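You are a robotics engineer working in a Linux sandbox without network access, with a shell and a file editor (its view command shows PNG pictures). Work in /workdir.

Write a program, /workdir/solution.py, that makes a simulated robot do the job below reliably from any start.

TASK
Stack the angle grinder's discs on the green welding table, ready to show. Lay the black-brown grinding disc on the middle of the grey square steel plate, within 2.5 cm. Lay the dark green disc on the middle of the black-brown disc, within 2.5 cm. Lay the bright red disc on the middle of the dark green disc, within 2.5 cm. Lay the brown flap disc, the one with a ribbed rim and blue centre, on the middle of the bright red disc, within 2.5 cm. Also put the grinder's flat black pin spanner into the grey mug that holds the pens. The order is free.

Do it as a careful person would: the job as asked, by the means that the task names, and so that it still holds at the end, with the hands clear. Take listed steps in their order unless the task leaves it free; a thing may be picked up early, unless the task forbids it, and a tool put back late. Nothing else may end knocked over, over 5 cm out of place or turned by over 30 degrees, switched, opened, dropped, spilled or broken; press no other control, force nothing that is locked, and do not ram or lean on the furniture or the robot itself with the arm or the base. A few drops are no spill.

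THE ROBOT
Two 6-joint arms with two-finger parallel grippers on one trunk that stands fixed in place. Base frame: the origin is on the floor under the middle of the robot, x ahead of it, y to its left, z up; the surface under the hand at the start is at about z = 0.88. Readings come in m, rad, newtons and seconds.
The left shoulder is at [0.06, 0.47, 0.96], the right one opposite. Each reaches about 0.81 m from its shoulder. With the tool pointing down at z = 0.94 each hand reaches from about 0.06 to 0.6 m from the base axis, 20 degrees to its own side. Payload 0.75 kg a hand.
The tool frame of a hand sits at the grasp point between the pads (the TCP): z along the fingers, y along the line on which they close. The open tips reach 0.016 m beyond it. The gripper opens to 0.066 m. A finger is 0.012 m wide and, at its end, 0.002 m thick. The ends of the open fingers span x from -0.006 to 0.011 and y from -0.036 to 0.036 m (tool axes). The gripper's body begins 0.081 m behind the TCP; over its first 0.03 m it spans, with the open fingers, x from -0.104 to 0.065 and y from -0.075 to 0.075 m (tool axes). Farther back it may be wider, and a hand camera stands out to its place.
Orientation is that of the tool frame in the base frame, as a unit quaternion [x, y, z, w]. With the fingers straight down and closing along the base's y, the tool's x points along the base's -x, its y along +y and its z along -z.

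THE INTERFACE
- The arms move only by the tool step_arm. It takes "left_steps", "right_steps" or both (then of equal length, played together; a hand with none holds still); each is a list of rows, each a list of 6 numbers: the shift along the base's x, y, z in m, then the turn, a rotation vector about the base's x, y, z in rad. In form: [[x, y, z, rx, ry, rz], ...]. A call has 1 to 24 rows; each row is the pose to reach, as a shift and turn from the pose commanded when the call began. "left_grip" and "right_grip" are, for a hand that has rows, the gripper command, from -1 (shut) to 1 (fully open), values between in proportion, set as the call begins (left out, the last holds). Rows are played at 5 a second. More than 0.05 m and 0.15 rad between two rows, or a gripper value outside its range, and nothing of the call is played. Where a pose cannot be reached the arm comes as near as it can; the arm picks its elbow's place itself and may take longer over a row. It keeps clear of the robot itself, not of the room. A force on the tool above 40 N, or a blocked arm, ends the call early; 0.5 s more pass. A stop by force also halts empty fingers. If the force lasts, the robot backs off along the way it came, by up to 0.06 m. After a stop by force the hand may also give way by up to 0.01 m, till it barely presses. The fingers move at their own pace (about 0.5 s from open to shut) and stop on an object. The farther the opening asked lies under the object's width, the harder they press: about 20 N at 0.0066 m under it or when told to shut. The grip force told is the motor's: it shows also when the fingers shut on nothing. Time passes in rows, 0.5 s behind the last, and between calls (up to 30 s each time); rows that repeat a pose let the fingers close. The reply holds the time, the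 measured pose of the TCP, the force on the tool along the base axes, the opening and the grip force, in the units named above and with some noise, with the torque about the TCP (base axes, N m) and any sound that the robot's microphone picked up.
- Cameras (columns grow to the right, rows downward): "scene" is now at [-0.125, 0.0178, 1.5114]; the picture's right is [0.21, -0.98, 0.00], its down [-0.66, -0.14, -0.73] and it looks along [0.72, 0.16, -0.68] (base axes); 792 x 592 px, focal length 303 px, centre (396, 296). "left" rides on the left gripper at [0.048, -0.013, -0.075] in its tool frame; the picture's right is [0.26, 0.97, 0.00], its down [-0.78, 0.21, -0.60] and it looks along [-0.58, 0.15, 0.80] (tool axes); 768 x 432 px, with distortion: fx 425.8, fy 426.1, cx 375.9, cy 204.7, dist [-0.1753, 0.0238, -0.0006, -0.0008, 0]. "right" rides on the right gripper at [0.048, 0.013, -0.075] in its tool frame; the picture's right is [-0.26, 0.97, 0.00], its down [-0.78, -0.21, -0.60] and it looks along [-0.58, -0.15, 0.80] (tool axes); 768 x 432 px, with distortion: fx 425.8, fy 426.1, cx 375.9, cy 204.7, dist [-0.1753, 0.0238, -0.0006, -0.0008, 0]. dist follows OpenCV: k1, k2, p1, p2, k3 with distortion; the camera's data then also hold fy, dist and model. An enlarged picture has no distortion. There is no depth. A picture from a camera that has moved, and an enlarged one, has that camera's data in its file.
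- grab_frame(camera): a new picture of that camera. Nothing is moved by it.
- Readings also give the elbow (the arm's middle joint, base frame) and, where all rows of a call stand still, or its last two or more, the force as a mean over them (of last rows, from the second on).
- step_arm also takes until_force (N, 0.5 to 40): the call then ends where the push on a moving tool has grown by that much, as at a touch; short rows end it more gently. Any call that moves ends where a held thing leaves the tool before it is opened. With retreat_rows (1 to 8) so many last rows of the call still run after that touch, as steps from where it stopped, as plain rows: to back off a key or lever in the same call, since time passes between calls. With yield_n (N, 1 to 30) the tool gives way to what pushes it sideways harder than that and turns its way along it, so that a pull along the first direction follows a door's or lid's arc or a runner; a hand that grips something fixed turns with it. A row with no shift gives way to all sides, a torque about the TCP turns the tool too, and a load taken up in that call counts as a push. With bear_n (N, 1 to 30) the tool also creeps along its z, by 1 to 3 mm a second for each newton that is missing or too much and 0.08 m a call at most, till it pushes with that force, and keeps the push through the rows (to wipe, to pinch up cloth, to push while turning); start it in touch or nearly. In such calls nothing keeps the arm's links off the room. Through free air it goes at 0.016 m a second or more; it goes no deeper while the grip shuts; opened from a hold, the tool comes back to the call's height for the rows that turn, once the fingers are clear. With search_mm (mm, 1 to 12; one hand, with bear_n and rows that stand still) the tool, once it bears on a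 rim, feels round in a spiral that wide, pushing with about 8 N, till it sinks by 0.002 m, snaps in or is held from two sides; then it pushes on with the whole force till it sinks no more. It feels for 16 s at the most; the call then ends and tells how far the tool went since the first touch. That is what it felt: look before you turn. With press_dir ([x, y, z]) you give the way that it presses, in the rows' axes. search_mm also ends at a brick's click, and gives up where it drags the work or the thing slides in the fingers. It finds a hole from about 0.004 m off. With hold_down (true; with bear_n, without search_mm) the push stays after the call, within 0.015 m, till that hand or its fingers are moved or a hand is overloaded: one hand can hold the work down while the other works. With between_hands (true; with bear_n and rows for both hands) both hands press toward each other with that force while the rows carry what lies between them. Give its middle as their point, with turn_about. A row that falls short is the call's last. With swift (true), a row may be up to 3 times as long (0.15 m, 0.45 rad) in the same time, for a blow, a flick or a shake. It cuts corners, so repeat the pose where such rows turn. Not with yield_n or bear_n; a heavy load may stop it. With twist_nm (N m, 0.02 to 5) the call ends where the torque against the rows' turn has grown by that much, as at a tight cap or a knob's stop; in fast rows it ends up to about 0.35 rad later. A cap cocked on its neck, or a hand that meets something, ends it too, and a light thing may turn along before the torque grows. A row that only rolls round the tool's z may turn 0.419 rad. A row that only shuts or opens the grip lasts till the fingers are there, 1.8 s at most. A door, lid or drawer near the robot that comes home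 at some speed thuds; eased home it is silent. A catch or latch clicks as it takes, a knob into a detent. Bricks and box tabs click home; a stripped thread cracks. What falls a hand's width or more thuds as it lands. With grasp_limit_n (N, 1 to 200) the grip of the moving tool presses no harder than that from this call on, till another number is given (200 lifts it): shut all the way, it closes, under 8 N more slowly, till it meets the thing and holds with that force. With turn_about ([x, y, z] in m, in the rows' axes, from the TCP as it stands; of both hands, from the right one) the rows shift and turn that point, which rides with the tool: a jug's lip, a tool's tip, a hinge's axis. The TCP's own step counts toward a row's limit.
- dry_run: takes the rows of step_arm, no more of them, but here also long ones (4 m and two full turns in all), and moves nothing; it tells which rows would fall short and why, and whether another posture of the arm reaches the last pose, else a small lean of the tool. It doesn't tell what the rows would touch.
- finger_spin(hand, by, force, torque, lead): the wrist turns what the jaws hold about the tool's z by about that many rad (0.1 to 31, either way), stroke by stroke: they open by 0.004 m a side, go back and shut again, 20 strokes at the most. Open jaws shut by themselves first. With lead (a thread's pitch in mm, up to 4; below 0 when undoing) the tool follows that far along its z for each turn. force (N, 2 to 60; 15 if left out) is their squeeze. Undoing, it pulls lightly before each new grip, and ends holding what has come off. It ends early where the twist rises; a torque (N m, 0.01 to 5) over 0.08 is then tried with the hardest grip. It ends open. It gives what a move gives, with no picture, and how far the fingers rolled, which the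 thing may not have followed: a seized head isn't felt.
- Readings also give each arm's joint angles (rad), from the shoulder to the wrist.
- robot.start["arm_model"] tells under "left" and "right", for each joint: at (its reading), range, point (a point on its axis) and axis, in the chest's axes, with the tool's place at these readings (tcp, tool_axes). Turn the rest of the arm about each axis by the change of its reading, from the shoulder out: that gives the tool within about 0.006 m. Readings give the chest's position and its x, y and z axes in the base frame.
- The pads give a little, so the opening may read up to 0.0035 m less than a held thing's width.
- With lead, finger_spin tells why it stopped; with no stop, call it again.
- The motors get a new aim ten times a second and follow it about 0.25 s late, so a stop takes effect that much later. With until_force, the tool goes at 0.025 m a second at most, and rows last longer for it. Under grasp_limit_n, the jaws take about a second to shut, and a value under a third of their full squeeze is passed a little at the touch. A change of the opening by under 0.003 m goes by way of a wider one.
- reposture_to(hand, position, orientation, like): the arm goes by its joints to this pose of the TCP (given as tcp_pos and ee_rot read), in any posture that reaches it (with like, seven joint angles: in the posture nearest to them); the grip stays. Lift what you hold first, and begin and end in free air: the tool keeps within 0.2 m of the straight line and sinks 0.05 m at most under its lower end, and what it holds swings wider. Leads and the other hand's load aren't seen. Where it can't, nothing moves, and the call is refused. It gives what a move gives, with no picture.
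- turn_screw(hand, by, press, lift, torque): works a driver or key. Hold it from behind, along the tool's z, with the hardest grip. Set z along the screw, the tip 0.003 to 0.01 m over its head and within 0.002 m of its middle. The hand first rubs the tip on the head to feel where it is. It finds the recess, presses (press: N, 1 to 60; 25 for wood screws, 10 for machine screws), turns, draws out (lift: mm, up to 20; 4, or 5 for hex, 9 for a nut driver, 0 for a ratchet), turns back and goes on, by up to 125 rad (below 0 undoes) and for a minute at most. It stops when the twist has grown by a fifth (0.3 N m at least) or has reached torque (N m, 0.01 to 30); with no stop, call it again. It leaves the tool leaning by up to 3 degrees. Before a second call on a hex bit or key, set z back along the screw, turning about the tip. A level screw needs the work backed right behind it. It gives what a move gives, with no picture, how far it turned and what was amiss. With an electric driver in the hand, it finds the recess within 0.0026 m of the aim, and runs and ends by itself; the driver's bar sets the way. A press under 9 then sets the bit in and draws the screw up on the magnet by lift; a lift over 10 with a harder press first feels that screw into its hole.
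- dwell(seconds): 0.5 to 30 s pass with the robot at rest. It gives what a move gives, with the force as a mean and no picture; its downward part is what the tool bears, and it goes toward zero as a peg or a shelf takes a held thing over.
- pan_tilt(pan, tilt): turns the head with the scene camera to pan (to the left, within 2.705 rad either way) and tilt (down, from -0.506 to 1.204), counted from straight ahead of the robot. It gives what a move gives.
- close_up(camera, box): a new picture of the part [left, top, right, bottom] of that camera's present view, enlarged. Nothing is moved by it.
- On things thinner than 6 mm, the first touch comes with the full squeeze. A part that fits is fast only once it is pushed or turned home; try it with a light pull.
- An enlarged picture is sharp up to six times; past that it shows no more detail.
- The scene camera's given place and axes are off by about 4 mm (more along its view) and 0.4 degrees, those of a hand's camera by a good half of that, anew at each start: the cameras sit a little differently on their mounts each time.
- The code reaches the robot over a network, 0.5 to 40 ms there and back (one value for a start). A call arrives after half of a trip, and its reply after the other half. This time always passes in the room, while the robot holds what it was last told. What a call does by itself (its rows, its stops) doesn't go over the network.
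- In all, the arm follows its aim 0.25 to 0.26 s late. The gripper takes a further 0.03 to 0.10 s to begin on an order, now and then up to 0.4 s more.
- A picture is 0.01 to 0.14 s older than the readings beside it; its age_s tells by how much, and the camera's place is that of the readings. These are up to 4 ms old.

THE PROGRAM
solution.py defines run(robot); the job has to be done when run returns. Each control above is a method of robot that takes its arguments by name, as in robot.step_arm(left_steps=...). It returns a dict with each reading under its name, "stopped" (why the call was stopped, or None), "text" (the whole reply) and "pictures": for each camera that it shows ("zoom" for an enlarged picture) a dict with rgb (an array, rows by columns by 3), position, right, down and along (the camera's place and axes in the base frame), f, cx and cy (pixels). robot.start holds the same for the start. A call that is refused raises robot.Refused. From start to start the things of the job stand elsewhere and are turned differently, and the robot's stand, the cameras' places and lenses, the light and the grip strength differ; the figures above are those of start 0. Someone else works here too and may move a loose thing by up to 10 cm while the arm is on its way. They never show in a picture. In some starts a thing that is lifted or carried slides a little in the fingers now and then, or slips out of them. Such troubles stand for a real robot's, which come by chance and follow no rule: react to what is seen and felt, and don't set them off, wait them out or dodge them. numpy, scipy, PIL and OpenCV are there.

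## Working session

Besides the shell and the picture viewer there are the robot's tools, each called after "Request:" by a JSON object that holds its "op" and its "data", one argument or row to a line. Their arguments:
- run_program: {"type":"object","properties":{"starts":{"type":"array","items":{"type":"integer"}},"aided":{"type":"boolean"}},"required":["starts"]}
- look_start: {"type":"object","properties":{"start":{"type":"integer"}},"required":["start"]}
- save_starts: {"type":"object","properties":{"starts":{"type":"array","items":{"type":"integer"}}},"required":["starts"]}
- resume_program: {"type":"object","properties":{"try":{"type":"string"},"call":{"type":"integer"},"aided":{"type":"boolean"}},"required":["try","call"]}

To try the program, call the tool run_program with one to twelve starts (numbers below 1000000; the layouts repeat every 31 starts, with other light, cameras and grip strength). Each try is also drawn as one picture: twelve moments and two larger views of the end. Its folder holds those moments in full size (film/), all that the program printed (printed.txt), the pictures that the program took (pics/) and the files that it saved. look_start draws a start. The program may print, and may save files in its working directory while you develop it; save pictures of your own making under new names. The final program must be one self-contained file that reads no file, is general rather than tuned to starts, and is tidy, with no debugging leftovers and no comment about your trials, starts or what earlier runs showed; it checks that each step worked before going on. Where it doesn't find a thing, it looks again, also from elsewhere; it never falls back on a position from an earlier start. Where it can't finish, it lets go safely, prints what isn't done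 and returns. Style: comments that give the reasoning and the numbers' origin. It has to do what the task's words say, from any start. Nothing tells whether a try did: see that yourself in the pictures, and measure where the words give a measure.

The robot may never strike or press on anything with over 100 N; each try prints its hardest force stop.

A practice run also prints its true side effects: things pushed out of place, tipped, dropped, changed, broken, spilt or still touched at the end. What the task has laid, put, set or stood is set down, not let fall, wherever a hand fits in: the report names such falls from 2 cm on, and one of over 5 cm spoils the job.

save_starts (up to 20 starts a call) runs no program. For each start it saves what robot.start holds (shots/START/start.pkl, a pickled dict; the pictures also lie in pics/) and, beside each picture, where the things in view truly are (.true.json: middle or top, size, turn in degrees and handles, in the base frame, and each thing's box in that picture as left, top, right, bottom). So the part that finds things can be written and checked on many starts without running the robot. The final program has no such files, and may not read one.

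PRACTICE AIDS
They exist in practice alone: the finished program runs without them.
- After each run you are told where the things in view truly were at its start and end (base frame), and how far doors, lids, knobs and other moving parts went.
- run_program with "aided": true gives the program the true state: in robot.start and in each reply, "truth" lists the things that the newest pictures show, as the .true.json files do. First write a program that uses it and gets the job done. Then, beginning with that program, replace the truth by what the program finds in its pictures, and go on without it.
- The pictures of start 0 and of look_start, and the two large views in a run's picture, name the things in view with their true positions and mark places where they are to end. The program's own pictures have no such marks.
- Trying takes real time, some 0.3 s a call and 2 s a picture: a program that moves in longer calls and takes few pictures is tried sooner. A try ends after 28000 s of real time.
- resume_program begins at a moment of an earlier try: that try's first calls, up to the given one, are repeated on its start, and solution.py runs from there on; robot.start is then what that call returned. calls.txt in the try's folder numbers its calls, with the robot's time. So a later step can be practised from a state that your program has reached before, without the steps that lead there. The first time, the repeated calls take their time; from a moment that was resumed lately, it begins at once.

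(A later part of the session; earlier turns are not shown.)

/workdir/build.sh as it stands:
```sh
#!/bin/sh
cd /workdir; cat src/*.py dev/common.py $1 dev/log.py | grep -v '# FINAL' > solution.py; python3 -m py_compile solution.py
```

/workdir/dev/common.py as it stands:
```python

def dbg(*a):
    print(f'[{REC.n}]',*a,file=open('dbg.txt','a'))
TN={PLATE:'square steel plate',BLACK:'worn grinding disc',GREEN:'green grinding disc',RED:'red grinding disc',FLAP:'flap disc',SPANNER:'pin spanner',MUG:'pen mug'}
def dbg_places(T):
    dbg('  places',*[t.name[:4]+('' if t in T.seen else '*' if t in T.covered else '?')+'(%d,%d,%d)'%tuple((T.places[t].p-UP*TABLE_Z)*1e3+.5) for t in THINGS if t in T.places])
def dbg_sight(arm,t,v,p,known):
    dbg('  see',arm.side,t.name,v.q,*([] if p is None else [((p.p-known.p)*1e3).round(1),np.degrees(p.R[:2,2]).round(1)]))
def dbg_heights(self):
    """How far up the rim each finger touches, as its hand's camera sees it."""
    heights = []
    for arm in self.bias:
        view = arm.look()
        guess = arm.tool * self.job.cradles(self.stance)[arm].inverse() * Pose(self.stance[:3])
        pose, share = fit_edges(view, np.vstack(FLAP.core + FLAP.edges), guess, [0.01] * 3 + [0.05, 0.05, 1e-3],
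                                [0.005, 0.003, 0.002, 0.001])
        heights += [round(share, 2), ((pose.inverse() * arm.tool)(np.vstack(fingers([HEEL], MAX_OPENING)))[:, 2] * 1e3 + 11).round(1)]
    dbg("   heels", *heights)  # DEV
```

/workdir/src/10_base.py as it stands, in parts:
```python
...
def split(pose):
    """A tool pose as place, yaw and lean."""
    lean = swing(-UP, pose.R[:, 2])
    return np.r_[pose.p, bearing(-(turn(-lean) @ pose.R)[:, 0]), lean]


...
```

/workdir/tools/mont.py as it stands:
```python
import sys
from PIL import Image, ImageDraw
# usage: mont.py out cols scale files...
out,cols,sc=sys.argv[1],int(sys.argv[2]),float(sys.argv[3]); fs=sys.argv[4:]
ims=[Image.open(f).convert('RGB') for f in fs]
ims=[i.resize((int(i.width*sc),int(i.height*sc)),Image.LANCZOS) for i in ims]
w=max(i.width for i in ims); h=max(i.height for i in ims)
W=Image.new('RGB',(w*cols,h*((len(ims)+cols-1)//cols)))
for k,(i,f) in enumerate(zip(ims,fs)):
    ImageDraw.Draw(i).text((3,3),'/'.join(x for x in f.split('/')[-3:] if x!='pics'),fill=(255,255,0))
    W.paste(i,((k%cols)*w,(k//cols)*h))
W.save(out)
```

Request:
{"op": "run_program", "data": {
  "starts": [20,21,22,23,24,25,26,27,28,29,30]
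}}

```text
start 20: the program ran to its end; ended at 352 s after 217 calls; force stops 0; side effects: none; picture: runs/047_start20/film.png
truly, at the start (base frame, m): worn grinding disc middle [0.365, 0.325, 0.882], turned 68.0 degrees; square steel plate middle [0.433, 0.019, 0.883], turned -171.0 degrees; green grinding disc middle [0.286, -0.027, 0.882], turned -109.0 degrees; red grinding disc middle [0.331, -0.43, 0.883], turned 127.0 degrees; flap disc middle [0.288, 0.138, 0.885], turned -4.0 degrees; pin spanner middle [0.381, -0.13, 0.881], turned -90.0 degrees; pen mug middle [0.565, -0.243, 0.931], turned -90.0 degrees; blue paint pen middle [0.544, -0.205, 0.955], turned -85.0 degrees; green paint pen middle [0.557, -0.209, 0.95], turned -85.0 degrees; yellow paint pen middle [0.569, -0.243, 0.95], turned -85.0 degrees; welder cord middle [0.622, 0.302, 0.905]
truly, at the end (base frame, m): worn grinding disc middle [0.431, 0.018, 0.888], turned 22.0 degrees; square steel plate middle [0.433, 0.019, 0.883], turned -171.0 degrees; green grinding disc middle [0.432, 0.018, 0.893], turned -79.0 degrees; red grinding disc middle [0.433, 0.018, 0.899], turned -138.0 degrees; flap disc middle [0.435, 0.018, 0.907], turned -8.0 degrees; pin spanner middle [0.537, -0.236, 0.949], turned 108.0 degrees; pen mug middle [0.565, -0.243, 0.931], turned -90.0 degrees
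truly, parts that move: gun trigger slides from 0 (shut) to 5 (open) mm: -0 at the start, -0 to -0 on the way, -0 at the end; earth clamp lever turns from 0 (shut) to 22 (open) degrees: -0 at the start, -0 to -0 on the way, -0 at the end; wire speed dial turns from 0 (shut) to 270 (open) degrees: 135 at the start, 135 to 135 on the way, 135 at the end; volts dial turns from 0 (shut) to 270 (open) degrees: 0 at the start, 0 to 0 on the way, 0 at the end
Done: the four discs are stacked on the plate and the pin spanner stands in the mug.

start 21: the program ran to its end; ended at 354 s after 215 calls; force stops 0; side effects: none; picture: runs/047_start21/film.png
truly, at the start (base frame, m): worn grinding disc middle [0.378, 0.364, 0.882], turned -144.0 degrees; square steel plate middle [0.48, -0.008, 0.883], turned -90.0 degrees; green grinding disc middle [0.37, -0.05, 0.882], turned -90.0 degrees; red grinding disc middle [0.389, -0.257, 0.883], turned 21.0 degrees; flap disc middle [0.396, 0.194, 0.885], turned -92.0 degrees; pin spanner middle [0.431, -0.13, 0.881], turned -90.0 degrees; pen mug middle [0.615, -0.243, 0.931], turned -90.0 degrees; blue paint pen middle [0.594, -0.205, 0.955], turned -85.0 degrees; green paint pen middle [0.607, -0.209, 0.95], turned -85.0 degrees; yellow paint pen middle [0.619, -0.243, 0.95], turned -85.0 degrees
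truly, at the end (base frame, m): worn grinding disc middle [0.48, -0.008, 0.888], turned -157.0 degrees; square steel plate middle [0.48, -0.008, 0.883], turned -90.0 degrees; green grinding disc middle [0.479, -0.01, 0.893], turned -97.0 degrees; red grinding disc middle [0.48, -0.009, 0.899], turned 23.0 degrees; flap disc middle [0.482, -0.009, 0.907], turned -106.0 degrees; pin spanner middle [0.588, -0.234, 0.949], turned 112.0 degrees; pen mug middle [0.614, -0.243, 0.931], turned -90.0 degrees
truly, parts that move: gun trigger slides from 0 (shut) to 5 (open) mm: -0 at the start, -0 to -0 on the way, -0 at the end; earth clamp lever turns from 0 (shut) to 22 (open) degrees: -0 at the start, -0 to -0 on the way, -0 at the end; wire speed dial turns from 0 (shut) to 270 (open) degrees: 135 at the start, 135 to 135 on the way, 135 at the end; volts dial turns from 0 (shut) to 270 (open) degrees: 0 at the start, 0 to 0 on the way, 0 at the end
Done: the four discs are stacked on the plate and the pin spanner stands in the mug.

start 22: the program ran to its end; ended at 305 s after 193 calls; force stops 0; side effects: none; picture: runs/047_start22/film.png
truly, at the start (base frame, m): worn grinding disc middle [0.361, 0.351, 0.882], turned 64.0 degrees; square steel plate middle [0.48, -0.057, 0.883], turned -90.0 degrees; green grinding disc middle [0.37, -0.1, 0.882], turned -90.0 degrees; red grinding disc middle [0.36, -0.359, 0.883], turned 80.0 degrees; flap disc middle [0.359, 0.068, 0.885], turned -176.0 degrees; pin spanner middle [0.431, -0.18, 0.881], turned -90.0 degrees; pen mug middle [0.615, -0.293, 0.931], turned -90.0 degrees; blue paint pen middle [0.594, -0.255, 0.955], turned -85.0 degrees; green paint pen middle [0.607, -0.259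, 0.95], turned -85.0 degrees; yellow paint pen middle [0.619, -0.292, 0.95], turned -85.0 degrees
truly, at the end (base frame, m): worn grinding disc middle [0.477, -0.054, 0.888], turned 45.0 degrees; square steel plate middle [0.48, -0.057, 0.883], turned -90.0 degrees; green grinding disc middle [0.479, -0.055, 0.893], turned -106.0 degrees; red grinding disc middle [0.48, -0.056, 0.899], turned 95.0 degrees; flap disc middle [0.481, -0.055, 0.907], turned -173.0 degrees; pin spanner middle [0.587, -0.285, 0.949], turned 109.0 degrees; pen mug middle [0.615, -0.293, 0.931], turned -90.0 degrees; yellow paint pen middle [0.619, -0.292, 0.95], turned -85.0 degrees; blue paint pen middle [0.594, -0.255, 0.955], turned -85.0 degrees
truly, parts that move: gun trigger slides from 0 (shut) to 5 (open) mm: -0 at the start, -0 to -0 on the way, -0 at the end; earth clamp lever turns from 0 (shut) to 22 (open) degrees: -0 at the start, -0 to -0 on the way, -0 at the end; wire speed dial turns from 0 (shut) to 270 (open) degrees: 135 at the start, 135 to 135 on the way, 135 at the end; volts dial turns from 0 (shut) to 270 (open) degrees: 0 at the start, 0 to 0 on the way, 0 at the end
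Done: the four discs are stacked on the plate and the pin spanner stands in the mug.

start 23: the program ran to its end; ended at 344 s after 206 calls; force stops 0; side effects: none; picture: runs/047_start23/film.png
truly, at the start (base frame, m): worn grinding disc middle [0.364, 0.405, 0.882], turned -103.0 degrees; square steel plate middle [0.494, -0.016, 0.883], turned 1.0 degrees; green grinding disc middle [0.338, -0.045, 0.882], turned 169.0 degrees; red grinding disc middle [0.333, -0.32, 0.883], turned 163.0 degrees; flap disc middle [0.389, 0.2, 0.885], turned -32.0 degrees; pin spanner middle [0.431, -0.13, 0.881], turned -90.0 degrees; pen mug middle [0.615, -0.243, 0.931], turned -90.0 degrees; blue paint pen middle [0.594, -0.205, 0.955], turned -85.0 degrees; green paint pen middle [0.607, -0.209, 0.95], turned -85.0 degrees; yellow paint pen middle [0.619, -0.242, 0.95], turned -85.0 degrees
truly, at the end (base frame, m): worn grinding disc middle [0.49, -0.014, 0.888], turned -137.0 degrees; square steel plate middle [0.494, -0.016, 0.883], turned 1.0 degrees; green grinding disc middle [0.49, -0.015, 0.893], turned 169.0 degrees; red grinding disc middle [0.486, -0.013, 0.899], turned 175.0 degrees; flap disc middle [0.487, -0.013, 0.907], turned -27.0 degrees; pin spanner middle [0.589, -0.237, 0.949], turned 123.0 degrees; pen mug middle [0.615, -0.243, 0.931], turned -90.0 degrees
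truly, parts that move: gun trigger slides from 0 (shut) to 5 (open) mm: -0 at the start, -0 to -0 on the way, -0 at the end; earth clamp lever turns from 0 (shut) to 22 (open) degrees: -0 at the start, -0 to -0 on the way, -0 at the end; fan speed dial turns from 0 (shut) to 270 (open) degrees: 0 at the start, 0 to 0 on the way, 0 at the end; wire speed dial turns from 0 (shut) to 270 (open) degrees: 135 at the start, 135 to 135 on the way, 135 at the end; volts dial turns from 0 (shut) to 270 (open) degrees: 0 at the start, 0 to 0 on the way, 0 at the end
Looking again: a move ended early: stopped in row 2 (right hand): the held thing left the tool; the commanded pose is now the measured one
Done: the four discs are stacked on the plate and the pin spanner stands in the mug.

start 24: the program ran to its end; ended at 428 s after 267 calls; force stops 0; side effects: none; picture: runs/047_start24/film.png
truly, at the start (base frame, m): worn grinding disc middle [0.403, 0.256, 0.882], turned -31.0 degrees; square steel plate middle [0.48, -0.058, 0.883], turned -90.0 degrees; green grinding disc middle [0.37, -0.1, 0.882], turned -90.0 degrees; red grinding disc middle [0.422, -0.348, 0.883], turned -100.0 degrees; flap disc middle [0.398, 0.088, 0.885], turned 172.0 degrees; pin spanner middle [0.431, -0.18, 0.881], turned -90.0 degrees; pen mug middle [0.615, -0.293, 0.931], turned -90.0 degrees; blue paint pen middle [0.594, -0.255, 0.955], turned -85.0 degrees; green paint pen middle [0.607, -0.259, 0.95], turned -85.0 degrees; yellow paint pen middle [0.619, -0.293, 0.95], turned -85.0 degrees
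truly, at the end (base frame, m): worn grinding disc middle [0.48, -0.057, 0.888], turned -35.0 degrees; square steel plate middle [0.48, -0.058, 0.883], turned -90.0 degrees; green grinding disc middle [0.48, -0.056, 0.893], turned -90.0 degrees; red grinding disc middle [0.485, -0.064, 0.899], turned -71.0 degrees; flap disc middle [0.486, -0.065, 0.907], turned -140.0 degrees; pin spanner middle [0.589, -0.29, 0.949], turned 123.0 degrees; pen mug middle [0.615, -0.293, 0.931], turned -90.0 degrees
truly, parts that move: gun trigger slides from 0 (shut) to 5 (open) mm: -0 at the start, -0 to -0 on the way, -0 at the end; earth clamp lever turns from 0 (shut) to 22 (open) degrees: -0 at the start, -0 to -0 on the way, -0 at the end; wire speed dial turns from 0 (shut) to 270 (open) degrees: 135 at the start, 135 to 135 on the way, 135 at the end; volts dial turns from 0 (shut) to 270 (open) degrees: 0 at the start, 0 to 0 on the way, 0 at the end
Looking again: the flap disc has slipped from the hands
Done: the four discs are stacked on the plate and the pin spanner stands in the mug.

start 25: the program ran to its end; ended at 300 s after 193 calls; force stops 0; side effects: none; picture: runs/047_start25/film.png
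truly, at the start (base frame, m): worn grinding disc middle [0.374, 0.365, 0.882], turned -114.0 degrees; square steel plate middle [0.43, -0.007, 0.883], turned -90.0 degrees; green grinding disc middle [0.32, -0.05, 0.882], turned -90.0 degrees; red grinding disc middle [0.309, -0.338, 0.883], turned 114.0 degrees; flap disc middle [0.385, 0.147, 0.885], turned 14.0 degrees; pin spanner middle [0.381, -0.13, 0.881], turned -90.0 degrees; pen mug middle [0.565, -0.243, 0.931], turned -90.0 degrees; blue paint pen middle [0.544, -0.205, 0.955], turned -85.0 degrees; green paint pen middle [0.557, -0.209, 0.95], turned -85.0 degrees; yellow paint pen middle [0.569, -0.242, 0.95], turned -85.0 degrees; welder cord middle [0.622, 0.302, 0.905]
truly, at the end (base frame, m): worn grinding disc middle [0.432, -0.008, 0.888], turned -128.0 degrees; square steel plate middle [0.431, -0.007, 0.883], turned -90.0 degrees; green grinding disc middle [0.433, -0.009, 0.893], turned -120.0 degrees; red grinding disc middle [0.434, -0.011, 0.899], turned 115.0 degrees; flap disc middle [0.437, -0.012, 0.907], turned 50.0 degrees; pin spanner middle [0.537, -0.236, 0.949], turned 109.0 degrees; pen mug middle [0.565, -0.243, 0.931], turned -90.0 degrees; yellow paint pen middle [0.569, -0.243, 0.95], turned -85.0 degrees; blue paint pen middle [0.544, -0.205, 0.955], turned -85.0 degrees; green paint pen middle [0.557, -0.209, 0.95], turned -85.0 degrees
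truly, parts that move: gun trigger slides from 0 (shut) to 5 (open) mm: -0 at the start, -0 to -0 on the way, -0 at the end; earth clamp lever turns from 0 (shut) to 22 (open) degrees: -0 at the start, -0 to -0 on the way, -0 at the end; wire speed dial turns from 0 (shut) to 270 (open) degrees: 135 at the start, 135 to 135 on the way, 135 at the end; volts dial turns from 0 (shut) to 270 (open) degrees: 0 at the start, 0 to 0 on the way, 0 at the end
Done: the four discs are stacked on the plate and the pin spanner stands in the mug.

start 26: the program ran to its end; ended at 303 s after 195 calls; force stops 0; side effects: none; picture: runs/047_start26/film.png
truly, at the start (base frame, m): worn grinding disc middle [0.394, 0.321, 0.882], turned -115.0 degrees; square steel plate middle [0.43, -0.007, 0.883], turned -90.0 degrees; green grinding disc middle [0.32, -0.05, 0.882], turned -90.0 degrees; red grinding disc middle [0.313, -0.23, 0.883], turned 82.0 degrees; flap disc middle [0.276, 0.097, 0.885], turned 7.0 degrees; pin spanner middle [0.381, -0.13, 0.881], turned -90.0 degrees; pen mug middle [0.565, -0.243, 0.931], turned -90.0 degrees; blue paint pen middle [0.544, -0.205, 0.955], turned -85.0 degrees; green paint pen middle [0.557, -0.209, 0.95], turned -85.0 degrees; yellow paint pen middle [0.569, -0.242, 0.95], turned -85.0 degrees; gun hose middle [0.631, 0.084, 0.928]; earth lead middle [0.606, 0.124, 0.892]
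truly, at the end (base frame, m): worn grinding disc middle [0.428, -0.008, 0.888], turned -159.0 degrees; square steel plate middle [0.43, -0.007, 0.883], turned -90.0 degrees; green grinding disc middle [0.42, -0.006, 0.893], turned -114.0 degrees; red grinding disc middle [0.419, -0.007, 0.899], turned 112.0 degrees; flap disc middle [0.419, -0.004, 0.907], turned -3.0 degrees; pin spanner middle [0.538, -0.237, 0.949], turned 118.0 degrees; pen mug middle [0.565, -0.243, 0.931], turned -90.0 degrees; yellow paint pen middle [0.569, -0.242, 0.95], turned -85.0 degrees
truly, parts that move: gun trigger slides from 0 (shut) to 5 (open) mm: -0 at the start, -0 to -0 on the way, -0 at the end; earth clamp lever turns from 0 (shut) to 22 (open) degrees: -0 at the start, -0 to -0 on the way, -0 at the end; wire speed dial turns from 0 (shut) to 270 (open) degrees: 135 at the start, 135 to 135 on the way, 135 at the end; volts dial turns from 0 (shut) to 270 (open) degrees: 0 at the start, 0 to 0 on the way, 0 at the end
Looking again: a move ended early: stopped in row 6 (right hand): the held thing left the tool; the commanded pose is now the measured one
Done: the four discs are stacked on the plate and the pin spanner stands in the mug.

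start 27: the program ran to its end; ended at 361 s after 211 calls; force stops 0; side effects: none; picture: runs/047_start27/film.png
truly, at the start (base frame, m): worn grinding disc middle [0.304, 0.35, 0.882], turned -10.0 degrees; square steel plate middle [0.443, -0.015, 0.883], turned 178.0 degrees; green grinding disc middle [0.293, -0.032, 0.882], turned 178.0 degrees; red grinding disc middle [0.398, -0.406, 0.883], turned -172.0 degrees; flap disc middle [0.355, 0.165, 0.885], turned -61.0 degrees; pin spanner middle [0.381, -0.13, 0.881], turned -90.0 degrees; pen mug middle [0.565, -0.243, 0.931], turned -90.0 degrees; blue paint pen middle [0.544, -0.205, 0.955], turned -85.0 degrees; green paint pen middle [0.557, -0.209, 0.95], turned -85.0 degrees; yellow paint pen middle [0.569, -0.243, 0.95], turned -85.0 degrees; gun hose middle [0.631, 0.084, 0.928]; earth lead middle [0.607, 0.123, 0.892]
truly, at the end (base frame, m): worn grinding disc middle [0.441, -0.013, 0.888], turned 4.0 degrees; square steel plate middle [0.443, -0.015, 0.883], turned 178.0 degrees; green grinding disc middle [0.444, -0.012, 0.893], turned 148.0 degrees; red grinding disc middle [0.445, -0.008, 0.899], turned -140.0 degrees; flap disc middle [0.444, -0.006, 0.907], turned -72.0 degrees; pin spanner middle [0.537, -0.237, 0.949], turned 111.0 degrees; pen mug middle [0.565, -0.243, 0.931], turned -90.0 degrees; yellow paint pen middle [0.569, -0.243, 0.95], turned -85.0 degrees
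truly, parts that move: gun trigger slides from 0 (shut) to 5 (open) mm: -0 at the start, -0 to -0 on the way, -0 at the end; earth clamp lever turns from 0 (shut) to 22 (open) degrees: -0 at the start, -0 to -0 on the way, -0 at the end; wire speed dial turns from 0 (shut) to 270 (open) degrees: 135 at the start, 135 to 135 on the way, 135 at the end; volts dial turns from 0 (shut) to 270 (open) degrees: 0 at the start, 0 to 0 on the way, 0 at the end
Done: the four discs are stacked on the plate and the pin spanner stands in the mug.

start 28: the program ran to its end; ended at 383 s after 239 calls; force stops 0; side effects: none; picture: runs/047_start28/film.png
truly, at the start (base frame, m): worn grinding disc middle [0.377, 0.459, 0.882], turned -138.0 degrees; square steel plate middle [0.43, 0.042, 0.883], turned -90.0 degrees; green grinding disc middle [0.283, 0.026, 0.882], turned -77.0 degrees; red grinding disc middle [0.287, -0.37, 0.883], turned -55.0 degrees; flap disc middle [0.283, 0.201, 0.885], turned 98.0 degrees; pin spanner middle [0.381, -0.08, 0.881], turned -90.0 degrees; pen mug middle [0.565, -0.193, 0.931], turned -90.0 degrees; blue paint pen middle [0.544, -0.155, 0.955], turned -85.0 degrees; green paint pen middle [0.557, -0.159, 0.95], turned -85.0 degrees; yellow paint pen middle [0.569, -0.193, 0.95], turned -85.0 degrees; gun hose middle [0.631, 0.134, 0.928]; earth lead middle [0.607, 0.173, 0.892]
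truly, at the end (base frame, m): worn grinding disc middle [0.428, 0.04, 0.888], turned 146.0 degrees; square steel plate middle [0.431, 0.042, 0.883], turned -90.0 degrees; green grinding disc middle [0.428, 0.04, 0.893], turned -46.0 degrees; red grinding disc middle [0.43, 0.039, 0.899], turned 38.0 degrees; flap disc middle [0.431, 0.037, 0.907], turned 77.0 degrees; pin spanner middle [0.538, -0.188, 0.949], turned 119.0 degrees; pen mug middle [0.565, -0.193, 0.931], turned -90.0 degrees; welder cord middle [0.622, 0.352, 0.905]
truly, parts that move: gun trigger slides from 0 (shut) to 5 (open) mm: -0 at the start, -0 to -0 on the way, -0 at the end; fan speed dial turns from 0 (shut) to 270 (open) degrees: 0 at the start, 0 to 0 on the way, 0 at the end; earth clamp lever turns from 0 (shut) to 22 (open) degrees: -0 at the start, -0 to -0 on the way, -0 at the end; wire speed dial turns from 0 (shut) to 270 (open) degrees: 135 at the start, 135 to 135 on the way, 135 at the end; volts dial turns from 0 (shut) to 270 (open) degrees: 0 at the start, 0 to 0 on the way, 0 at the end
Done: the four discs are stacked on the plate and the pin spanner stands in the mug.

start 29: the program ran to its end; ended at 448 s after 278 calls; force stops 0; side effects: none; picture: runs/047_start29/film.png
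truly, at the start (base frame, m): worn grinding disc middle [0.344, 0.357, 0.882], turned -54.0 degrees; square steel plate middle [0.468, -0.032, 0.883], turned -149.0 degrees; green grinding disc middle [0.329, -0.019, 0.882], turned -179.0 degrees; red grinding disc middle [0.385, -0.425, 0.883], turned 122.0 degrees; flap disc middle [0.385, 0.15, 0.885], turned 113.0 degrees; pin spanner middle [0.431, -0.13, 0.881], turned -90.0 degrees; pen mug middle [0.615, -0.243, 0.931], turned -90.0 degrees; blue paint pen middle [0.594, -0.205, 0.955], turned -85.0 degrees; green paint pen middle [0.607, -0.209, 0.95], turned -85.0 degrees; yellow paint pen middle [0.619, -0.242, 0.95], turned -85.0 degrees
truly, at the end (base frame, m): worn grinding disc middle [0.463, -0.028, 0.888], turned -72.0 degrees; square steel plate middle [0.468, -0.032, 0.883], turned -149.0 degrees; green grinding disc middle [0.463, -0.026, 0.893], turned 151.0 degrees; red grinding disc middle [0.457, -0.021, 0.899], turned 146.0 degrees; flap disc middle [0.458, -0.02, 0.907], turned 140.0 degrees; pin spanner middle [0.588, -0.233, 0.949], turned 113.0 degrees; pen mug middle [0.615, -0.243, 0.931], turned -90.0 degrees
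truly, parts that move: gun trigger slides from 0 (shut) to 5 (open) mm: -0 at the start, -0 to -0 on the way, -0 at the end; earth clamp lever turns from 0 (shut) to 22 (open) degrees: -0 at the start, -0 to -0 on the way, -0 at the end; wire speed dial turns from 0 (shut) to 270 (open) degrees: 135 at the start, 135 to 135 on the way, 135 at the end; volts dial turns from 0 (shut) to 270 (open) degrees: 0 at the start, 0 to 0 on the way, 0 at the end
Looking again: the flap disc has slipped from the hands
Done: the four discs are stacked on the plate and the pin spanner stands in the mug.

start 30: the program ran to its end; ended at 363 s after 228 calls; force stops 0; side effects: none; picture: runs/047_start30/film.png
truly, at the start (base frame, m): worn grinding disc middle [0.352, 0.377, 0.882], turned -2.0 degrees; square steel plate middle [0.43, 0.042, 0.883], turned -90.0 degrees; green grinding disc middle [0.32, 0.0, 0.882], turned -90.0 degrees; red grinding disc middle [0.38, -0.266, 0.883], turned 23.0 degrees; flap disc middle [0.282, 0.127, 0.885], turned -2.0 degrees; pin spanner middle [0.381, -0.08, 0.881], turned -90.0 degrees; pen mug middle [0.565, -0.193, 0.931], turned -90.0 degrees; blue paint pen middle [0.544, -0.155, 0.955], turned -85.0 degrees; green paint pen middle [0.557, -0.159, 0.95], turned -85.0 degrees; yellow paint pen middle [0.569, -0.193, 0.95], turned -85.0 degrees; gun hose middle [0.631, 0.134, 0.928]; earth lead middle [0.607, 0.173, 0.892]
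truly, at the end (base frame, m): worn grinding disc middle [0.43, 0.04, 0.888], turned -48.0 degrees; square steel plate middle [0.432, 0.043, 0.883], turned -90.0 degrees; green grinding disc middle [0.429, 0.036, 0.893], turned -91.0 degrees; red grinding disc middle [0.429, 0.036, 0.899], turned 55.0 degrees; flap disc middle [0.431, 0.036, 0.907], turned -5.0 degrees; pin spanner middle [0.538, -0.188, 0.949], turned 120.0 degrees; pen mug middle [0.565, -0.193, 0.931], turned -90.0 degrees
truly, parts that move: gun trigger slides from 0 (shut) to 5 (open) mm: -0 at the start, -0 to -0 on the way, -0 at the end; earth clamp lever turns from 0 (shut) to 22 (open) degrees: -0 at the start, -0 to -0 on the way, -0 at the end; wire speed dial turns from 0 (shut) to 270 (open) degrees: 135 at the start, 135 to 135 on the way, 135 at the end; volts dial turns from 0 (shut) to 270 (open) degrees: 0 at the start, 0 to 0 on the way, 0 at the end
Done: the four discs are stacked on the plate and the pin spanner stands in the mug.
```

```bash
cd /workdir; python3 - <<'EOF'
import numpy as np
E={20:[(433,19),(431,18),(432,18),(433,18),(435,18)],21:[(480,-8),(480,-8),(479,-10),(480,-9),(482,-9)],22:[(480,-57),(477,-54),(479,-55),(480,-56),(481,-55)],
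23:[(494,-16),(490,-14),(490,-15),(486,-13),(487,-13)],24:[(480,-58),(480,-57),(480,-56),(485,-64),(486,-65)],25:[(431,-7),(432,-8),(433,-9),(434,-11),(437,-12)],
26:[(430,-7),(428,-8),(420,-6),(419,-7),(419,-4)],27:[(443,-15),(441,-13),(444,-12),(445,-8),(444,-6)],28:[(431,42),(428,40),(428,40),(430,39),(431,37)],
29:[(468,-32),(463,-28),(463,-26),(457,-21),(458,-20)],30:[(432,43),(430,40),(429,36),(429,36),(431,36)]}
for s,p in E.items(): print(s,np.linalg.norm(np.diff(np.array(p),axis=0),axis=1).round(1))
EOF
for s in 23 26; do echo == $s; grep -n -B7 -A3 "left the tool" runs/047_start$s/calls.txt | cut -c1-220; done; ls runs/047_start23 runs/047_start23/film; head -5 runs/047_start24/calls.txt | cut -c1-200; cat tools/show.py
```

```text
20 [2.2 1.  1.  2. ]
21 [0.  2.2 1.4 2. ]
22 [4.2 2.2 1.4 1.4]
23 [4.5 1.  4.5 1. ]
24 [1.  1.  9.4 1.4]
25 [1.4 1.4 2.2 3.2]
26 [2.2 8.2 1.4 3. ]
27 [2.8 3.2 4.1 2.2]
28 [3.6 0.  2.2 2.2]
29 [6.4 2.  7.8 1.4]
30 [3.6 4.1 0.  2. ]
== 23
== 26
runs/047_start23:
calls.txt
film
film.png
pics
printed.txt
solution.py

runs/047_start23/film:
00_0s.png
01_16s.png
02_50s.png
03_66s.png
04_84s.png
05_109s.png
06_133s.png
07_170s.png
08_202s.png
09_239s.png
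10_302s.png
11_344s.png
1 1.3 s pan_tilt
2 1.3 s grab_frame
3 2.6 s step_arm
4 5.4 s step_arm
5 5.4 s close_up
# usage: show.py out cols scale run:n,n,n run:n
import subprocess
exec(open('/workdir/tools/lib.py').read())
fs=[]
for a in sys.argv[4:]:
    run,ns=a.split(':'); m=picmap(run); fs+=[m[int(n)] for n in ns.split(',')]
subprocess.run(['python3','/workdir/tools/mont.py',*sys.argv[1:4],*fs])
```

View /workdir/runs/047_start29/film.png

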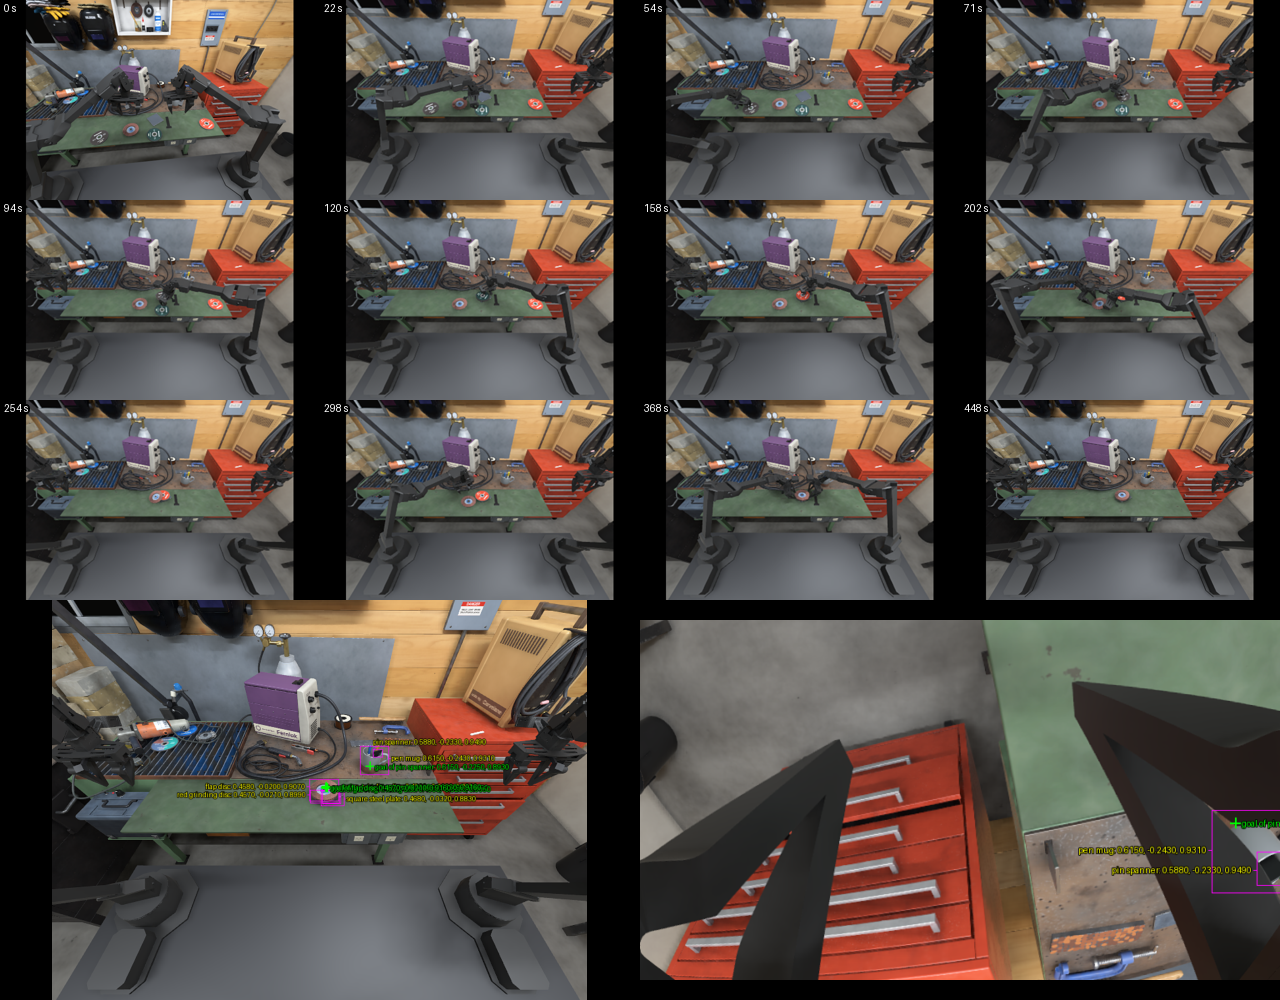

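```bash
cd /workdir; python3 - <<'EOF'
for s in (23,26,25):
    L=[l.split() for l in open(f'runs/047_start{s}/calls.txt')]
    out='';t0=0
    for l in L:
        t=float(l[1]); n=l[3]
        out+= {'close_up':f'Z{l[0]} ','grab_frame':f'G{l[0]} '}.get(n, '%.1f '%(t-t0)) + ('!'+' '.join(l[4:])+' ' if len(l)>4 else ''); t0=t
    print(s,out,'\n')
EOF
ls runs/047_start23/pics | grep png | tr '\n' ' '; cat tools/mont.py
```

```text
23 1.3 G2 3.2 3.1 Z5 Z6 8.7 G8 2.7 G10 3.4 G12 4.4 3.2 G15 3.2 G17 2.6 G19 4.2 Z21 Z22 9.6 G24 2.0 1.3 G27 1.7 1.3 0.9 1.0 0.9 1.3 1.6 4.3 1.0 0.9 2.4 1.9 1.1 1.2 0.9 2.0 1.3 1.4 3.9 Z47 Z48 Z49 6.2 G51 1.6 1.3 G54 1.7 1.4 0.9 0.9 1.2 0.9 1.4 1.5 2.1 1.0 0.9 2.2 1.3 1.3 1.4 1.3 1.4 1.3 0.9 1.4 1.3 1.4 3.9 Z78 Z79 Z80 4.6 G82 1.9 1.4 G85 1.4 1.4 0.9 0.9 1.2 0.9 1.4 1.5 3.6 0.9 2.6 1.2 1.1 1.3 1.2 1.3 1.3 3.8 Z104 Z105 Z106 7.9 G108 3.3 2.0 0.9 0.9 1.0 0.9 4.2 1.3 1.4 1.5 4.2 Z120 Z121 Z122 4.0 G124 2.3 1.5 1.0 0.9 1.1 1.0 4.6 G132 2.5 1.0 0.9 1.3 1.0 0.9 1.1 1.0 1.3 1.4 1.1 1.1 1.2 1.1 1.2 1.3 1.4 1.7 1.8 1.7 1.8 1.7 1.1 1.2 1.1 1.2 1.1 1.3 1.6 1.5 3.8 3.9 Z165 Z166 Z167 5.5 0.8 G170 5.8 1.9 G173 3.5 1.3 G176 2.0 1.1 1.0 0.9 0.9 1.4 1.7 5.4 G185 Z186 1.6 1.9 G189 1.6 0.9 G192 1.3 1.5 1.8 1.5 1.3 1.4 1.9 1.5 G201 5.6 0.7 Z204 Z205 Z206  

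26 1.3 G2 3.3 3.1 Z5 Z6 8.9 G8 2.9 G10 3.0 G12 4.4 3.5 G15 2.9 G17 2.6 G19 4.1 Z21 Z22 7.8 G24 1.6 1.4 G27 1.6 1.4 0.9 0.9 0.9 1.4 1.5 3.3 1.0 1.9 1.1 1.1 1.2 1.1 1.3 1.0 2.1 1.3 1.6 4.0 Z48 Z49 Z50 4.4 G52 1.8 1.3 0.9 G56 1.6 1.0 0.9 1.1 1.1 1.2 1.1 1.1 1.4 0.9 1.3 1.5 1.8 2.0 1.2 1.3 1.4 3.8 Z75 Z76 Z77 3.1 G79 1.8 1.5 0.9 1.0 G84 1.7 1.3 1.0 0.9 0.9 1.3 1.6 2.7 0.9 1.0 1.5 0.9 1.1 1.0 1.1 1.3 1.3 3.8 Z103 Z104 Z105 3.8 G107 2.2 1.0 1.3 0.9 1.0 1.1 0.9 4.6 G116 2.3 0.9 1.3 0.9 1.0 1.1 0.9 1.3 1.4 1.1 1.2 1.1 1.1 1.1 1.4 1.3 1.7 1.8 1.7 1.8 1.7 1.1 1.2 1.1 1.1 1.2 1.1 1.1 1.1 1.2 1.3 1.5 1.6 3.7 3.8 Z152 Z153 Z154 5.5 G156 5.7 2.0 G159 3.3 1.3 G162 2.0 1.1 0.9 0.9 1.2 0.9 1.3 1.8 5.3 G172 Z173 1.6 1.9 G176 1.6 0.9 0.9 G180 1.2 1.0 0.9 1.5 2.0 1.5 1.3 1.8 1.9 1.5 G191 5.7 Z193 Z194 Z195  

25 1.2 G2 1.3 3.0 Z5 Z6 8.6 G8 2.6 G10 3.3 G12 4.4 3.1 G15 3.3 G17 2.5 G19 4.1 Z21 Z22 7.6 G24 1.7 1.3 G27 1.7 1.1 0.9 1.0 0.9 1.3 1.6 3.9 1.0 0.9 2.0 1.1 1.3 1.2 1.1 1.3 1.0 1.1 1.3 1.4 3.9 Z49 Z50 Z51 4.2 G53 1.8 1.3 G56 1.6 1.1 1.0 0.9 0.9 1.4 1.5 1.8 0.9 1.7 1.2 1.1 1.1 1.2 0.9 1.4 1.3 1.5 3.8 Z76 Z77 Z78 2.6 G80 1.7 1.6 G83 1.6 0.9 1.4 0.9 0.9 1.0 1.3 1.5 3.8 0.9 1.8 0.9 1.0 1.1 1.1 1.0 1.3 1.3 1.6 3.7 Z104 Z105 Z106 4.7 G108 2.3 1.4 0.9 0.9 1.2 0.9 5.0 G116 2.3 1.3 0.9 1.0 1.1 0.9 1.4 1.3 1.2 1.1 1.1 1.2 1.1 1.4 1.3 1.7 1.8 1.7 1.8 1.7 1.8 1.1 1.1 1.2 1.1 1.2 1.1 1.1 1.2 1.3 1.6 1.5 3.8 3.9 Z151 Z152 Z153 5.5 0.8 G156 5.8 1.9 G159 3.3 1.4 G162 1.9 1.1 0.9 1.0 1.1 0.9 1.4 1.7 5.6 G172 Z173 1.7 1.9 G176 1.6 1.0 G179 1.2 1.5 2.1 1.5 1.3 1.4 1.7 1.6 G188 5.7 0.7 Z191 Z192 Z193  

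000_left.png 000_right.png 000_scene.png 002_scene.png 006_zoom.png 007_zoom.png 010_left.png 012_left.png 015_left.png 019_right.png 021_right.png 024_right.png 026_zoom.png 027_zoom.png 030_left.png 033_left.png 059_zoom.png 060_zoom.png 061_zoom.png 065_right.png 068_right.png 097_zoom.png 098_zoom.png 099_zoom.png 102_right.png 105_right.png 127_zoom.png 128_zoom.png 129_zoom.png 132_left.png 146_zoom.png 147_zoom.png 148_zoom.png 151_left.png 160_right.png 196_zoom.png 197_zoom.png 198_zoom.png 202_right.png 205_right.png 209_right.png 218_right.png 219_zoom.png 223_right.png 226_right.png 235_right.png 239_zoom.png 240_zoom.png 241_zoom.png import sys
from PIL import Image, ImageDraw
# usage: mont.py out cols scale files...
out,cols,sc=sys.argv[1],int(sys.argv[2]),float(sys.argv[3]); fs=sys.argv[4:]
ims=[Image.open(f).convert('RGB') for f in fs]
ims=[i.resize((int(i.width*sc),int(i.height*sc)),Image.LANCZOS) for i in ims]
w=max(i.width for i in ims); h=max(i.height for i in ims)
W=Image.new('RGB',(w*cols,h*((len(ims)+cols-1)//cols)))
for k,(i,f) in enumerate(zip(ims,fs)):
    ImageDraw.Draw(i).text((3,3),'/'.join(x for x in f.split('/')[-3:] if x!='pics'),fill=(255,255,0))
    W.paste(i,((k%cols)*w,(k//cols)*h))
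W.save(out)
```

```bash
cd /workdir; ./build.sh
```

```text
(no output)
```

Request:
{"op": "run_program", "data": {
  "starts": [23,24,26,29],
  "aided": true
}}

```text
start 23: the program ran to its end; ended at 378 s after 243 calls; force stops 0; side effects: none; picture: runs/048_start23/film.png
truly, at the start (base frame, m): worn grinding disc middle [0.364, 0.405, 0.882], turned -103.0 degrees; square steel plate middle [0.494, -0.016, 0.883], turned 1.0 degrees; green grinding disc middle [0.338, -0.045, 0.882], turned 169.0 degrees; red grinding disc middle [0.333, -0.32, 0.883], turned 163.0 degrees; flap disc middle [0.389, 0.2, 0.885], turned -32.0 degrees; pin spanner middle [0.431, -0.13, 0.881], turned -90.0 degrees; pen mug middle [0.615, -0.243, 0.931], turned -90.0 degrees; blue paint pen middle [0.594, -0.205, 0.955], turned -85.0 degrees; green paint pen middle [0.607, -0.209, 0.95], turned -85.0 degrees; yellow paint pen middle [0.619, -0.242, 0.95], turned -85.0 degrees
truly, at the end (base frame, m): worn grinding disc middle [0.49, -0.016, 0.888], turned -127.0 degrees; square steel plate middle [0.494, -0.016, 0.883], turned 1.0 degrees; green grinding disc middle [0.488, -0.017, 0.893], turned 169.0 degrees; red grinding disc middle [0.493, -0.02, 0.899], turned -179.0 degrees; flap disc middle [0.493, -0.023, 0.907], turned -25.0 degrees; pin spanner middle [0.588, -0.239, 0.949], turned 119.0 degrees; pen mug middle [0.615, -0.243, 0.931], turned -90.0 degrees
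truly, parts that move: gun trigger slides from 0 (shut) to 5 (open) mm: -0 at the start, -0 to -0 on the way, -0 at the end; earth clamp lever turns from 0 (shut) to 22 (open) degrees: -0 at the start, -0 to -0 on the way, -0 at the end; fan speed dial turns from 0 (shut) to 270 (open) degrees: 0 at the start, 0 to 0 on the way, 0 at the end; wire speed dial turns from 0 (shut) to 270 (open) degrees: 135 at the start, 135 to 135 on the way, 135 at the end; volts dial turns from 0 (shut) to 270 (open) degrees: 0 at the start, 0 to 0 on the way, 0 at the end
Done: the four discs are stacked on the plate and the pin spanner stands in the mug.

start 24: the program ran to its end; ended at 315 s after 211 calls; force stops 0; side effects: none; picture: runs/048_start24/film.png
truly, at the start (base frame, m): worn grinding disc middle [0.403, 0.256, 0.882], turned -31.0 degrees; square steel plate middle [0.48, -0.058, 0.883], turned -90.0 degrees; green grinding disc middle [0.37, -0.1, 0.882], turned -90.0 degrees; red grinding disc middle [0.422, -0.348, 0.883], turned -100.0 degrees; flap disc middle [0.398, 0.088, 0.885], turned 172.0 degrees; pin spanner middle [0.431, -0.18, 0.881], turned -90.0 degrees; pen mug middle [0.615, -0.293, 0.931], turned -90.0 degrees; blue paint pen middle [0.594, -0.255, 0.955], turned -85.0 degrees; green paint pen middle [0.607, -0.259, 0.95], turned -85.0 degrees; yellow paint pen middle [0.619, -0.293, 0.95], turned -85.0 degrees
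truly, at the end (base frame, m): worn grinding disc middle [0.48, -0.057, 0.888], turned -35.0 degrees; square steel plate middle [0.48, -0.058, 0.883], turned -90.0 degrees; green grinding disc middle [0.479, -0.057, 0.893], turned -90.0 degrees; red grinding disc middle [0.481, -0.058, 0.899], turned -72.0 degrees; flap disc middle [0.483, -0.057, 0.907], turned -156.0 degrees; pin spanner middle [0.59, -0.291, 0.949], turned 124.0 degrees; pen mug middle [0.615, -0.293, 0.931], turned -90.0 degrees
truly, parts that move: gun trigger slides from 0 (shut) to 5 (open) mm: -0 at the start, -0 to -0 on the way, -0 at the end; earth clamp lever turns from 0 (shut) to 22 (open) degrees: -0 at the start, -0 to -0 on the way, -0 at the end; wire speed dial turns from 0 (shut) to 270 (open) degrees: 135 at the start, 135 to 135 on the way, 135 at the end; volts dial turns from 0 (shut) to 270 (open) degrees: 0 at the start, 0 to 0 on the way, 0 at the end
Done: the four discs are stacked on the plate and the pin spanner stands in the mug.

start 26: the program ran to its end; ended at 317 s after 208 calls; force stops 0; side effects: none; picture: runs/048_start26/film.png
truly, at the start (base frame, m): worn grinding disc middle [0.394, 0.321, 0.882], turned -115.0 degrees; square steel plate middle [0.43, -0.007, 0.883], turned -90.0 degrees; green grinding disc middle [0.32, -0.05, 0.882], turned -90.0 degrees; red grinding disc middle [0.313, -0.23, 0.883], turned 82.0 degrees; flap disc middle [0.276, 0.097, 0.885], turned 7.0 degrees; pin spanner middle [0.381, -0.13, 0.881], turned -90.0 degrees; pen mug middle [0.565, -0.243, 0.931], turned -90.0 degrees; blue paint pen middle [0.544, -0.205, 0.955], turned -85.0 degrees; green paint pen middle [0.557, -0.209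, 0.95], turned -85.0 degrees; yellow paint pen middle [0.569, -0.242, 0.95], turned -85.0 degrees; gun hose middle [0.631, 0.084, 0.928]; earth lead middle [0.606, 0.124, 0.892]
truly, at the end (base frame, m): worn grinding disc middle [0.427, -0.008, 0.888], turned -158.0 degrees; square steel plate middle [0.431, -0.007, 0.883], turned -90.0 degrees; green grinding disc middle [0.428, -0.008, 0.893], turned -119.0 degrees; red grinding disc middle [0.43, -0.01, 0.899], turned 67.0 degrees; flap disc middle [0.43, -0.01, 0.907], turned -3.0 degrees; pin spanner middle [0.536, -0.234, 0.949], turned 106.0 degrees; pen mug middle [0.565, -0.243, 0.931], turned -90.0 degrees; yellow paint pen middle [0.569, -0.242, 0.95], turned -85.0 degrees
truly, parts that move: gun trigger slides from 0 (shut) to 5 (open) mm: -0 at the start, -0 to -0 on the way, -0 at the end; earth clamp lever turns from 0 (shut) to 22 (open) degrees: -0 at the start, -0 to -0 on the way, -0 at the end; wire speed dial turns from 0 (shut) to 270 (open) degrees: 135 at the start, 135 to 135 on the way, 135 at the end; volts dial turns from 0 (shut) to 270 (open) degrees: 0 at the start, 0 to 0 on the way, 0 at the end
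Done: the four discs are stacked on the plate and the pin spanner stands in the mug.

start 29: the program ran to its end; ended at 337 s after 220 calls; force stops 0; side effects: none; picture: runs/048_start29/film.png
truly, at the start (base frame, m): worn grinding disc middle [0.344, 0.357, 0.882], turned -54.0 degrees; square steel plate middle [0.468, -0.032, 0.883], turned -149.0 degrees; green grinding disc middle [0.329, -0.019, 0.882], turned -179.0 degrees; red grinding disc middle [0.385, -0.425, 0.883], turned 122.0 degrees; flap disc middle [0.385, 0.15, 0.885], turned 113.0 degrees; pin spanner middle [0.431, -0.13, 0.881], turned -90.0 degrees; pen mug middle [0.615, -0.243, 0.931], turned -90.0 degrees; blue paint pen middle [0.594, -0.205, 0.955], turned -85.0 degrees; green paint pen middle [0.607, -0.209, 0.95], turned -85.0 degrees; yellow paint pen middle [0.619, -0.242, 0.95], turned -85.0 degrees
truly, at the end (base frame, m): worn grinding disc middle [0.454, -0.031, 0.888], turned -77.0 degrees; square steel plate middle [0.468, -0.032, 0.883], turned -149.0 degrees; green grinding disc middle [0.454, -0.032, 0.893], turned 166.0 degrees; red grinding disc middle [0.453, -0.033, 0.899], turned 152.0 degrees; flap disc middle [0.453, -0.033, 0.907], turned 139.0 degrees; pin spanner middle [0.587, -0.234, 0.949], turned 111.0 degrees; pen mug middle [0.615, -0.243, 0.931], turned -89.0 degrees
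truly, parts that move: gun trigger slides from 0 (shut) to 5 (open) mm: -0 at the start, -0 to -0 on the way, -0 at the end; earth clamp lever turns from 0 (shut) to 22 (open) degrees: -0 at the start, -0 to -0 on the way, -0 at the end; wire speed dial turns from 0 (shut) to 270 (open) degrees: 135 at the start, 135 to 135 on the way, 135 at the end; volts dial turns from 0 (shut) to 270 (open) degrees: 0 at the start, 0 to 0 on the way, 0 at the end
Done: the four discs are stacked on the plate and the pin spanner stands in the mug.
```

```bash
cd /workdir; cp final_v1.py solution.py; for s in 23 26; do echo == $s; grep -B11 TROUBLE runs/048_start$s/dbg.txt | grep -v "see " | cut -c1-130; grep " carry" runs/048_start$s/dbg.txt; done; for s in 24 29; do echo == $s; grep " flap [0-9]" runs/048_start$s/dbg.txt; grep -B13 TROUBLE runs/048_start$s/dbg.txt | cut -c1-150; done
```

```text
== 23
[22] STEP black-brown disc 1
[22]  carry black-brown disc left cost 6.6 [ 0.4977 -0.0212  0.891 ] leans 0.28 0.48 reach 0.569
[24]    mount left [-1.6 -2.5  2.4] 72
[29]    lower 1.0 1.1 [1.9 0.1 8.2]
[30]    lower -1.0 -0.9 [ 3.  -0.4 11.3]
[31]    lower -3.0 -1.0 [-1.6  0.6 17.5]
[32]   touch black-brown disc lean 0.28 -1.0
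[33]   hold black-brown disc 0.0482 [ 5.5 -1.9  6.3]
[34]   hold black-brown disc 0.0482 [  0.4   0.  -11.4]
[35] TROUBLE a move ended early: stopped in row 8 (left hand): the held thing left the tool; the commanded pose is now the measure
[22]  carry black-brown disc left cost 6.6 [ 0.4977 -0.0212  0.891 ] leans 0.28 0.48 reach 0.569
[42]  carry black-brown disc left cost 6.6 [ 0.4977 -0.0212  0.891 ] leans 0.28 0.48 reach 0.569
[70]  carry dark green disc right cost 4.0 [ 0.4938 -0.0211  0.896 ] leans 0.28 0.48 reach 0.538
[99]  carry red disc right cost 4.0 [ 0.4923 -0.0218  0.902 ] leans 0.28 0.38 reach 0.558
== 26
[22]  carry black-brown disc left cost 2.2 [ 0.4237 -0.0052  0.891 ] leans 0.28 0.38 reach 0.531
[52]  carry dark green disc right cost 1.8 [ 0.4208 -0.006   0.896 ] leans 0.28 0.38 reach 0.522
[80]  carry red disc right cost 1.9 [ 0.4216 -0.0065  0.902 ] leans 0.28 0.38 reach 0.523
== 24
[113]  flap 1.0 [ 0.4039  0.0922  0.891  -1.9199  0.54    0.6   ] 4.0 [ 0.4876 -0.0539  0.913  -1.3963  0.6     0.6   ]
== 29
[124]  flap 2.3 [ 0.3783  0.1522  0.891  -1.9199  0.54    0.6   ] 1.0 [ 0.4476 -0.0296  0.913  -1.4835  0.6     0.54  ]
[48] survey 0.27 {'black': 0.64, 'dark ': 0.77, 'red d': 0.79, 'pin s': 0.97, 'pen m': 0.47, 'flap ': 0.96}
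[49]    under steel plate (66.4,) None
[49]   places stee*(460,-27,6) blac(445,-27,11) dark(323,-15,5) red (379,-419,6) flap(378,152,11) pin (423,-125,3) pen (605,-219,97)
[49] STEP black-brown disc 2
[49]  carry black-brown disc right cost 3.3 [ 0.4603 -0.0285  0.891 ] leans 0.28 0.38 reach 0.529
[51]    mount right [-2.  -2.2  3.3] 68
[51]   see right black-brown disc (0.81, 0.78) [-0.6  1.   0.9] [-0.6  0.5]
[54]   see right black-brown disc (0.49, 0.76) [ 0.7 -0.4 -0.4] [0.2 0.3]
[58]    lower 1.0 1.6 [-4.3 -4.1  1.9]
[59]    lower -1.0 1.5 [-13.9 -14.4  -0.6]
[60]    lower -3.0 -0.2 [2.8 4.1 6.7]
[61]   touch black-brown disc lean 0.28 -0.2
[62]   hold black-brown disc 0.0 [-0.1 -1.6  3.3]
[62] TROUBLE the black-brown disc is not between the fingers
```

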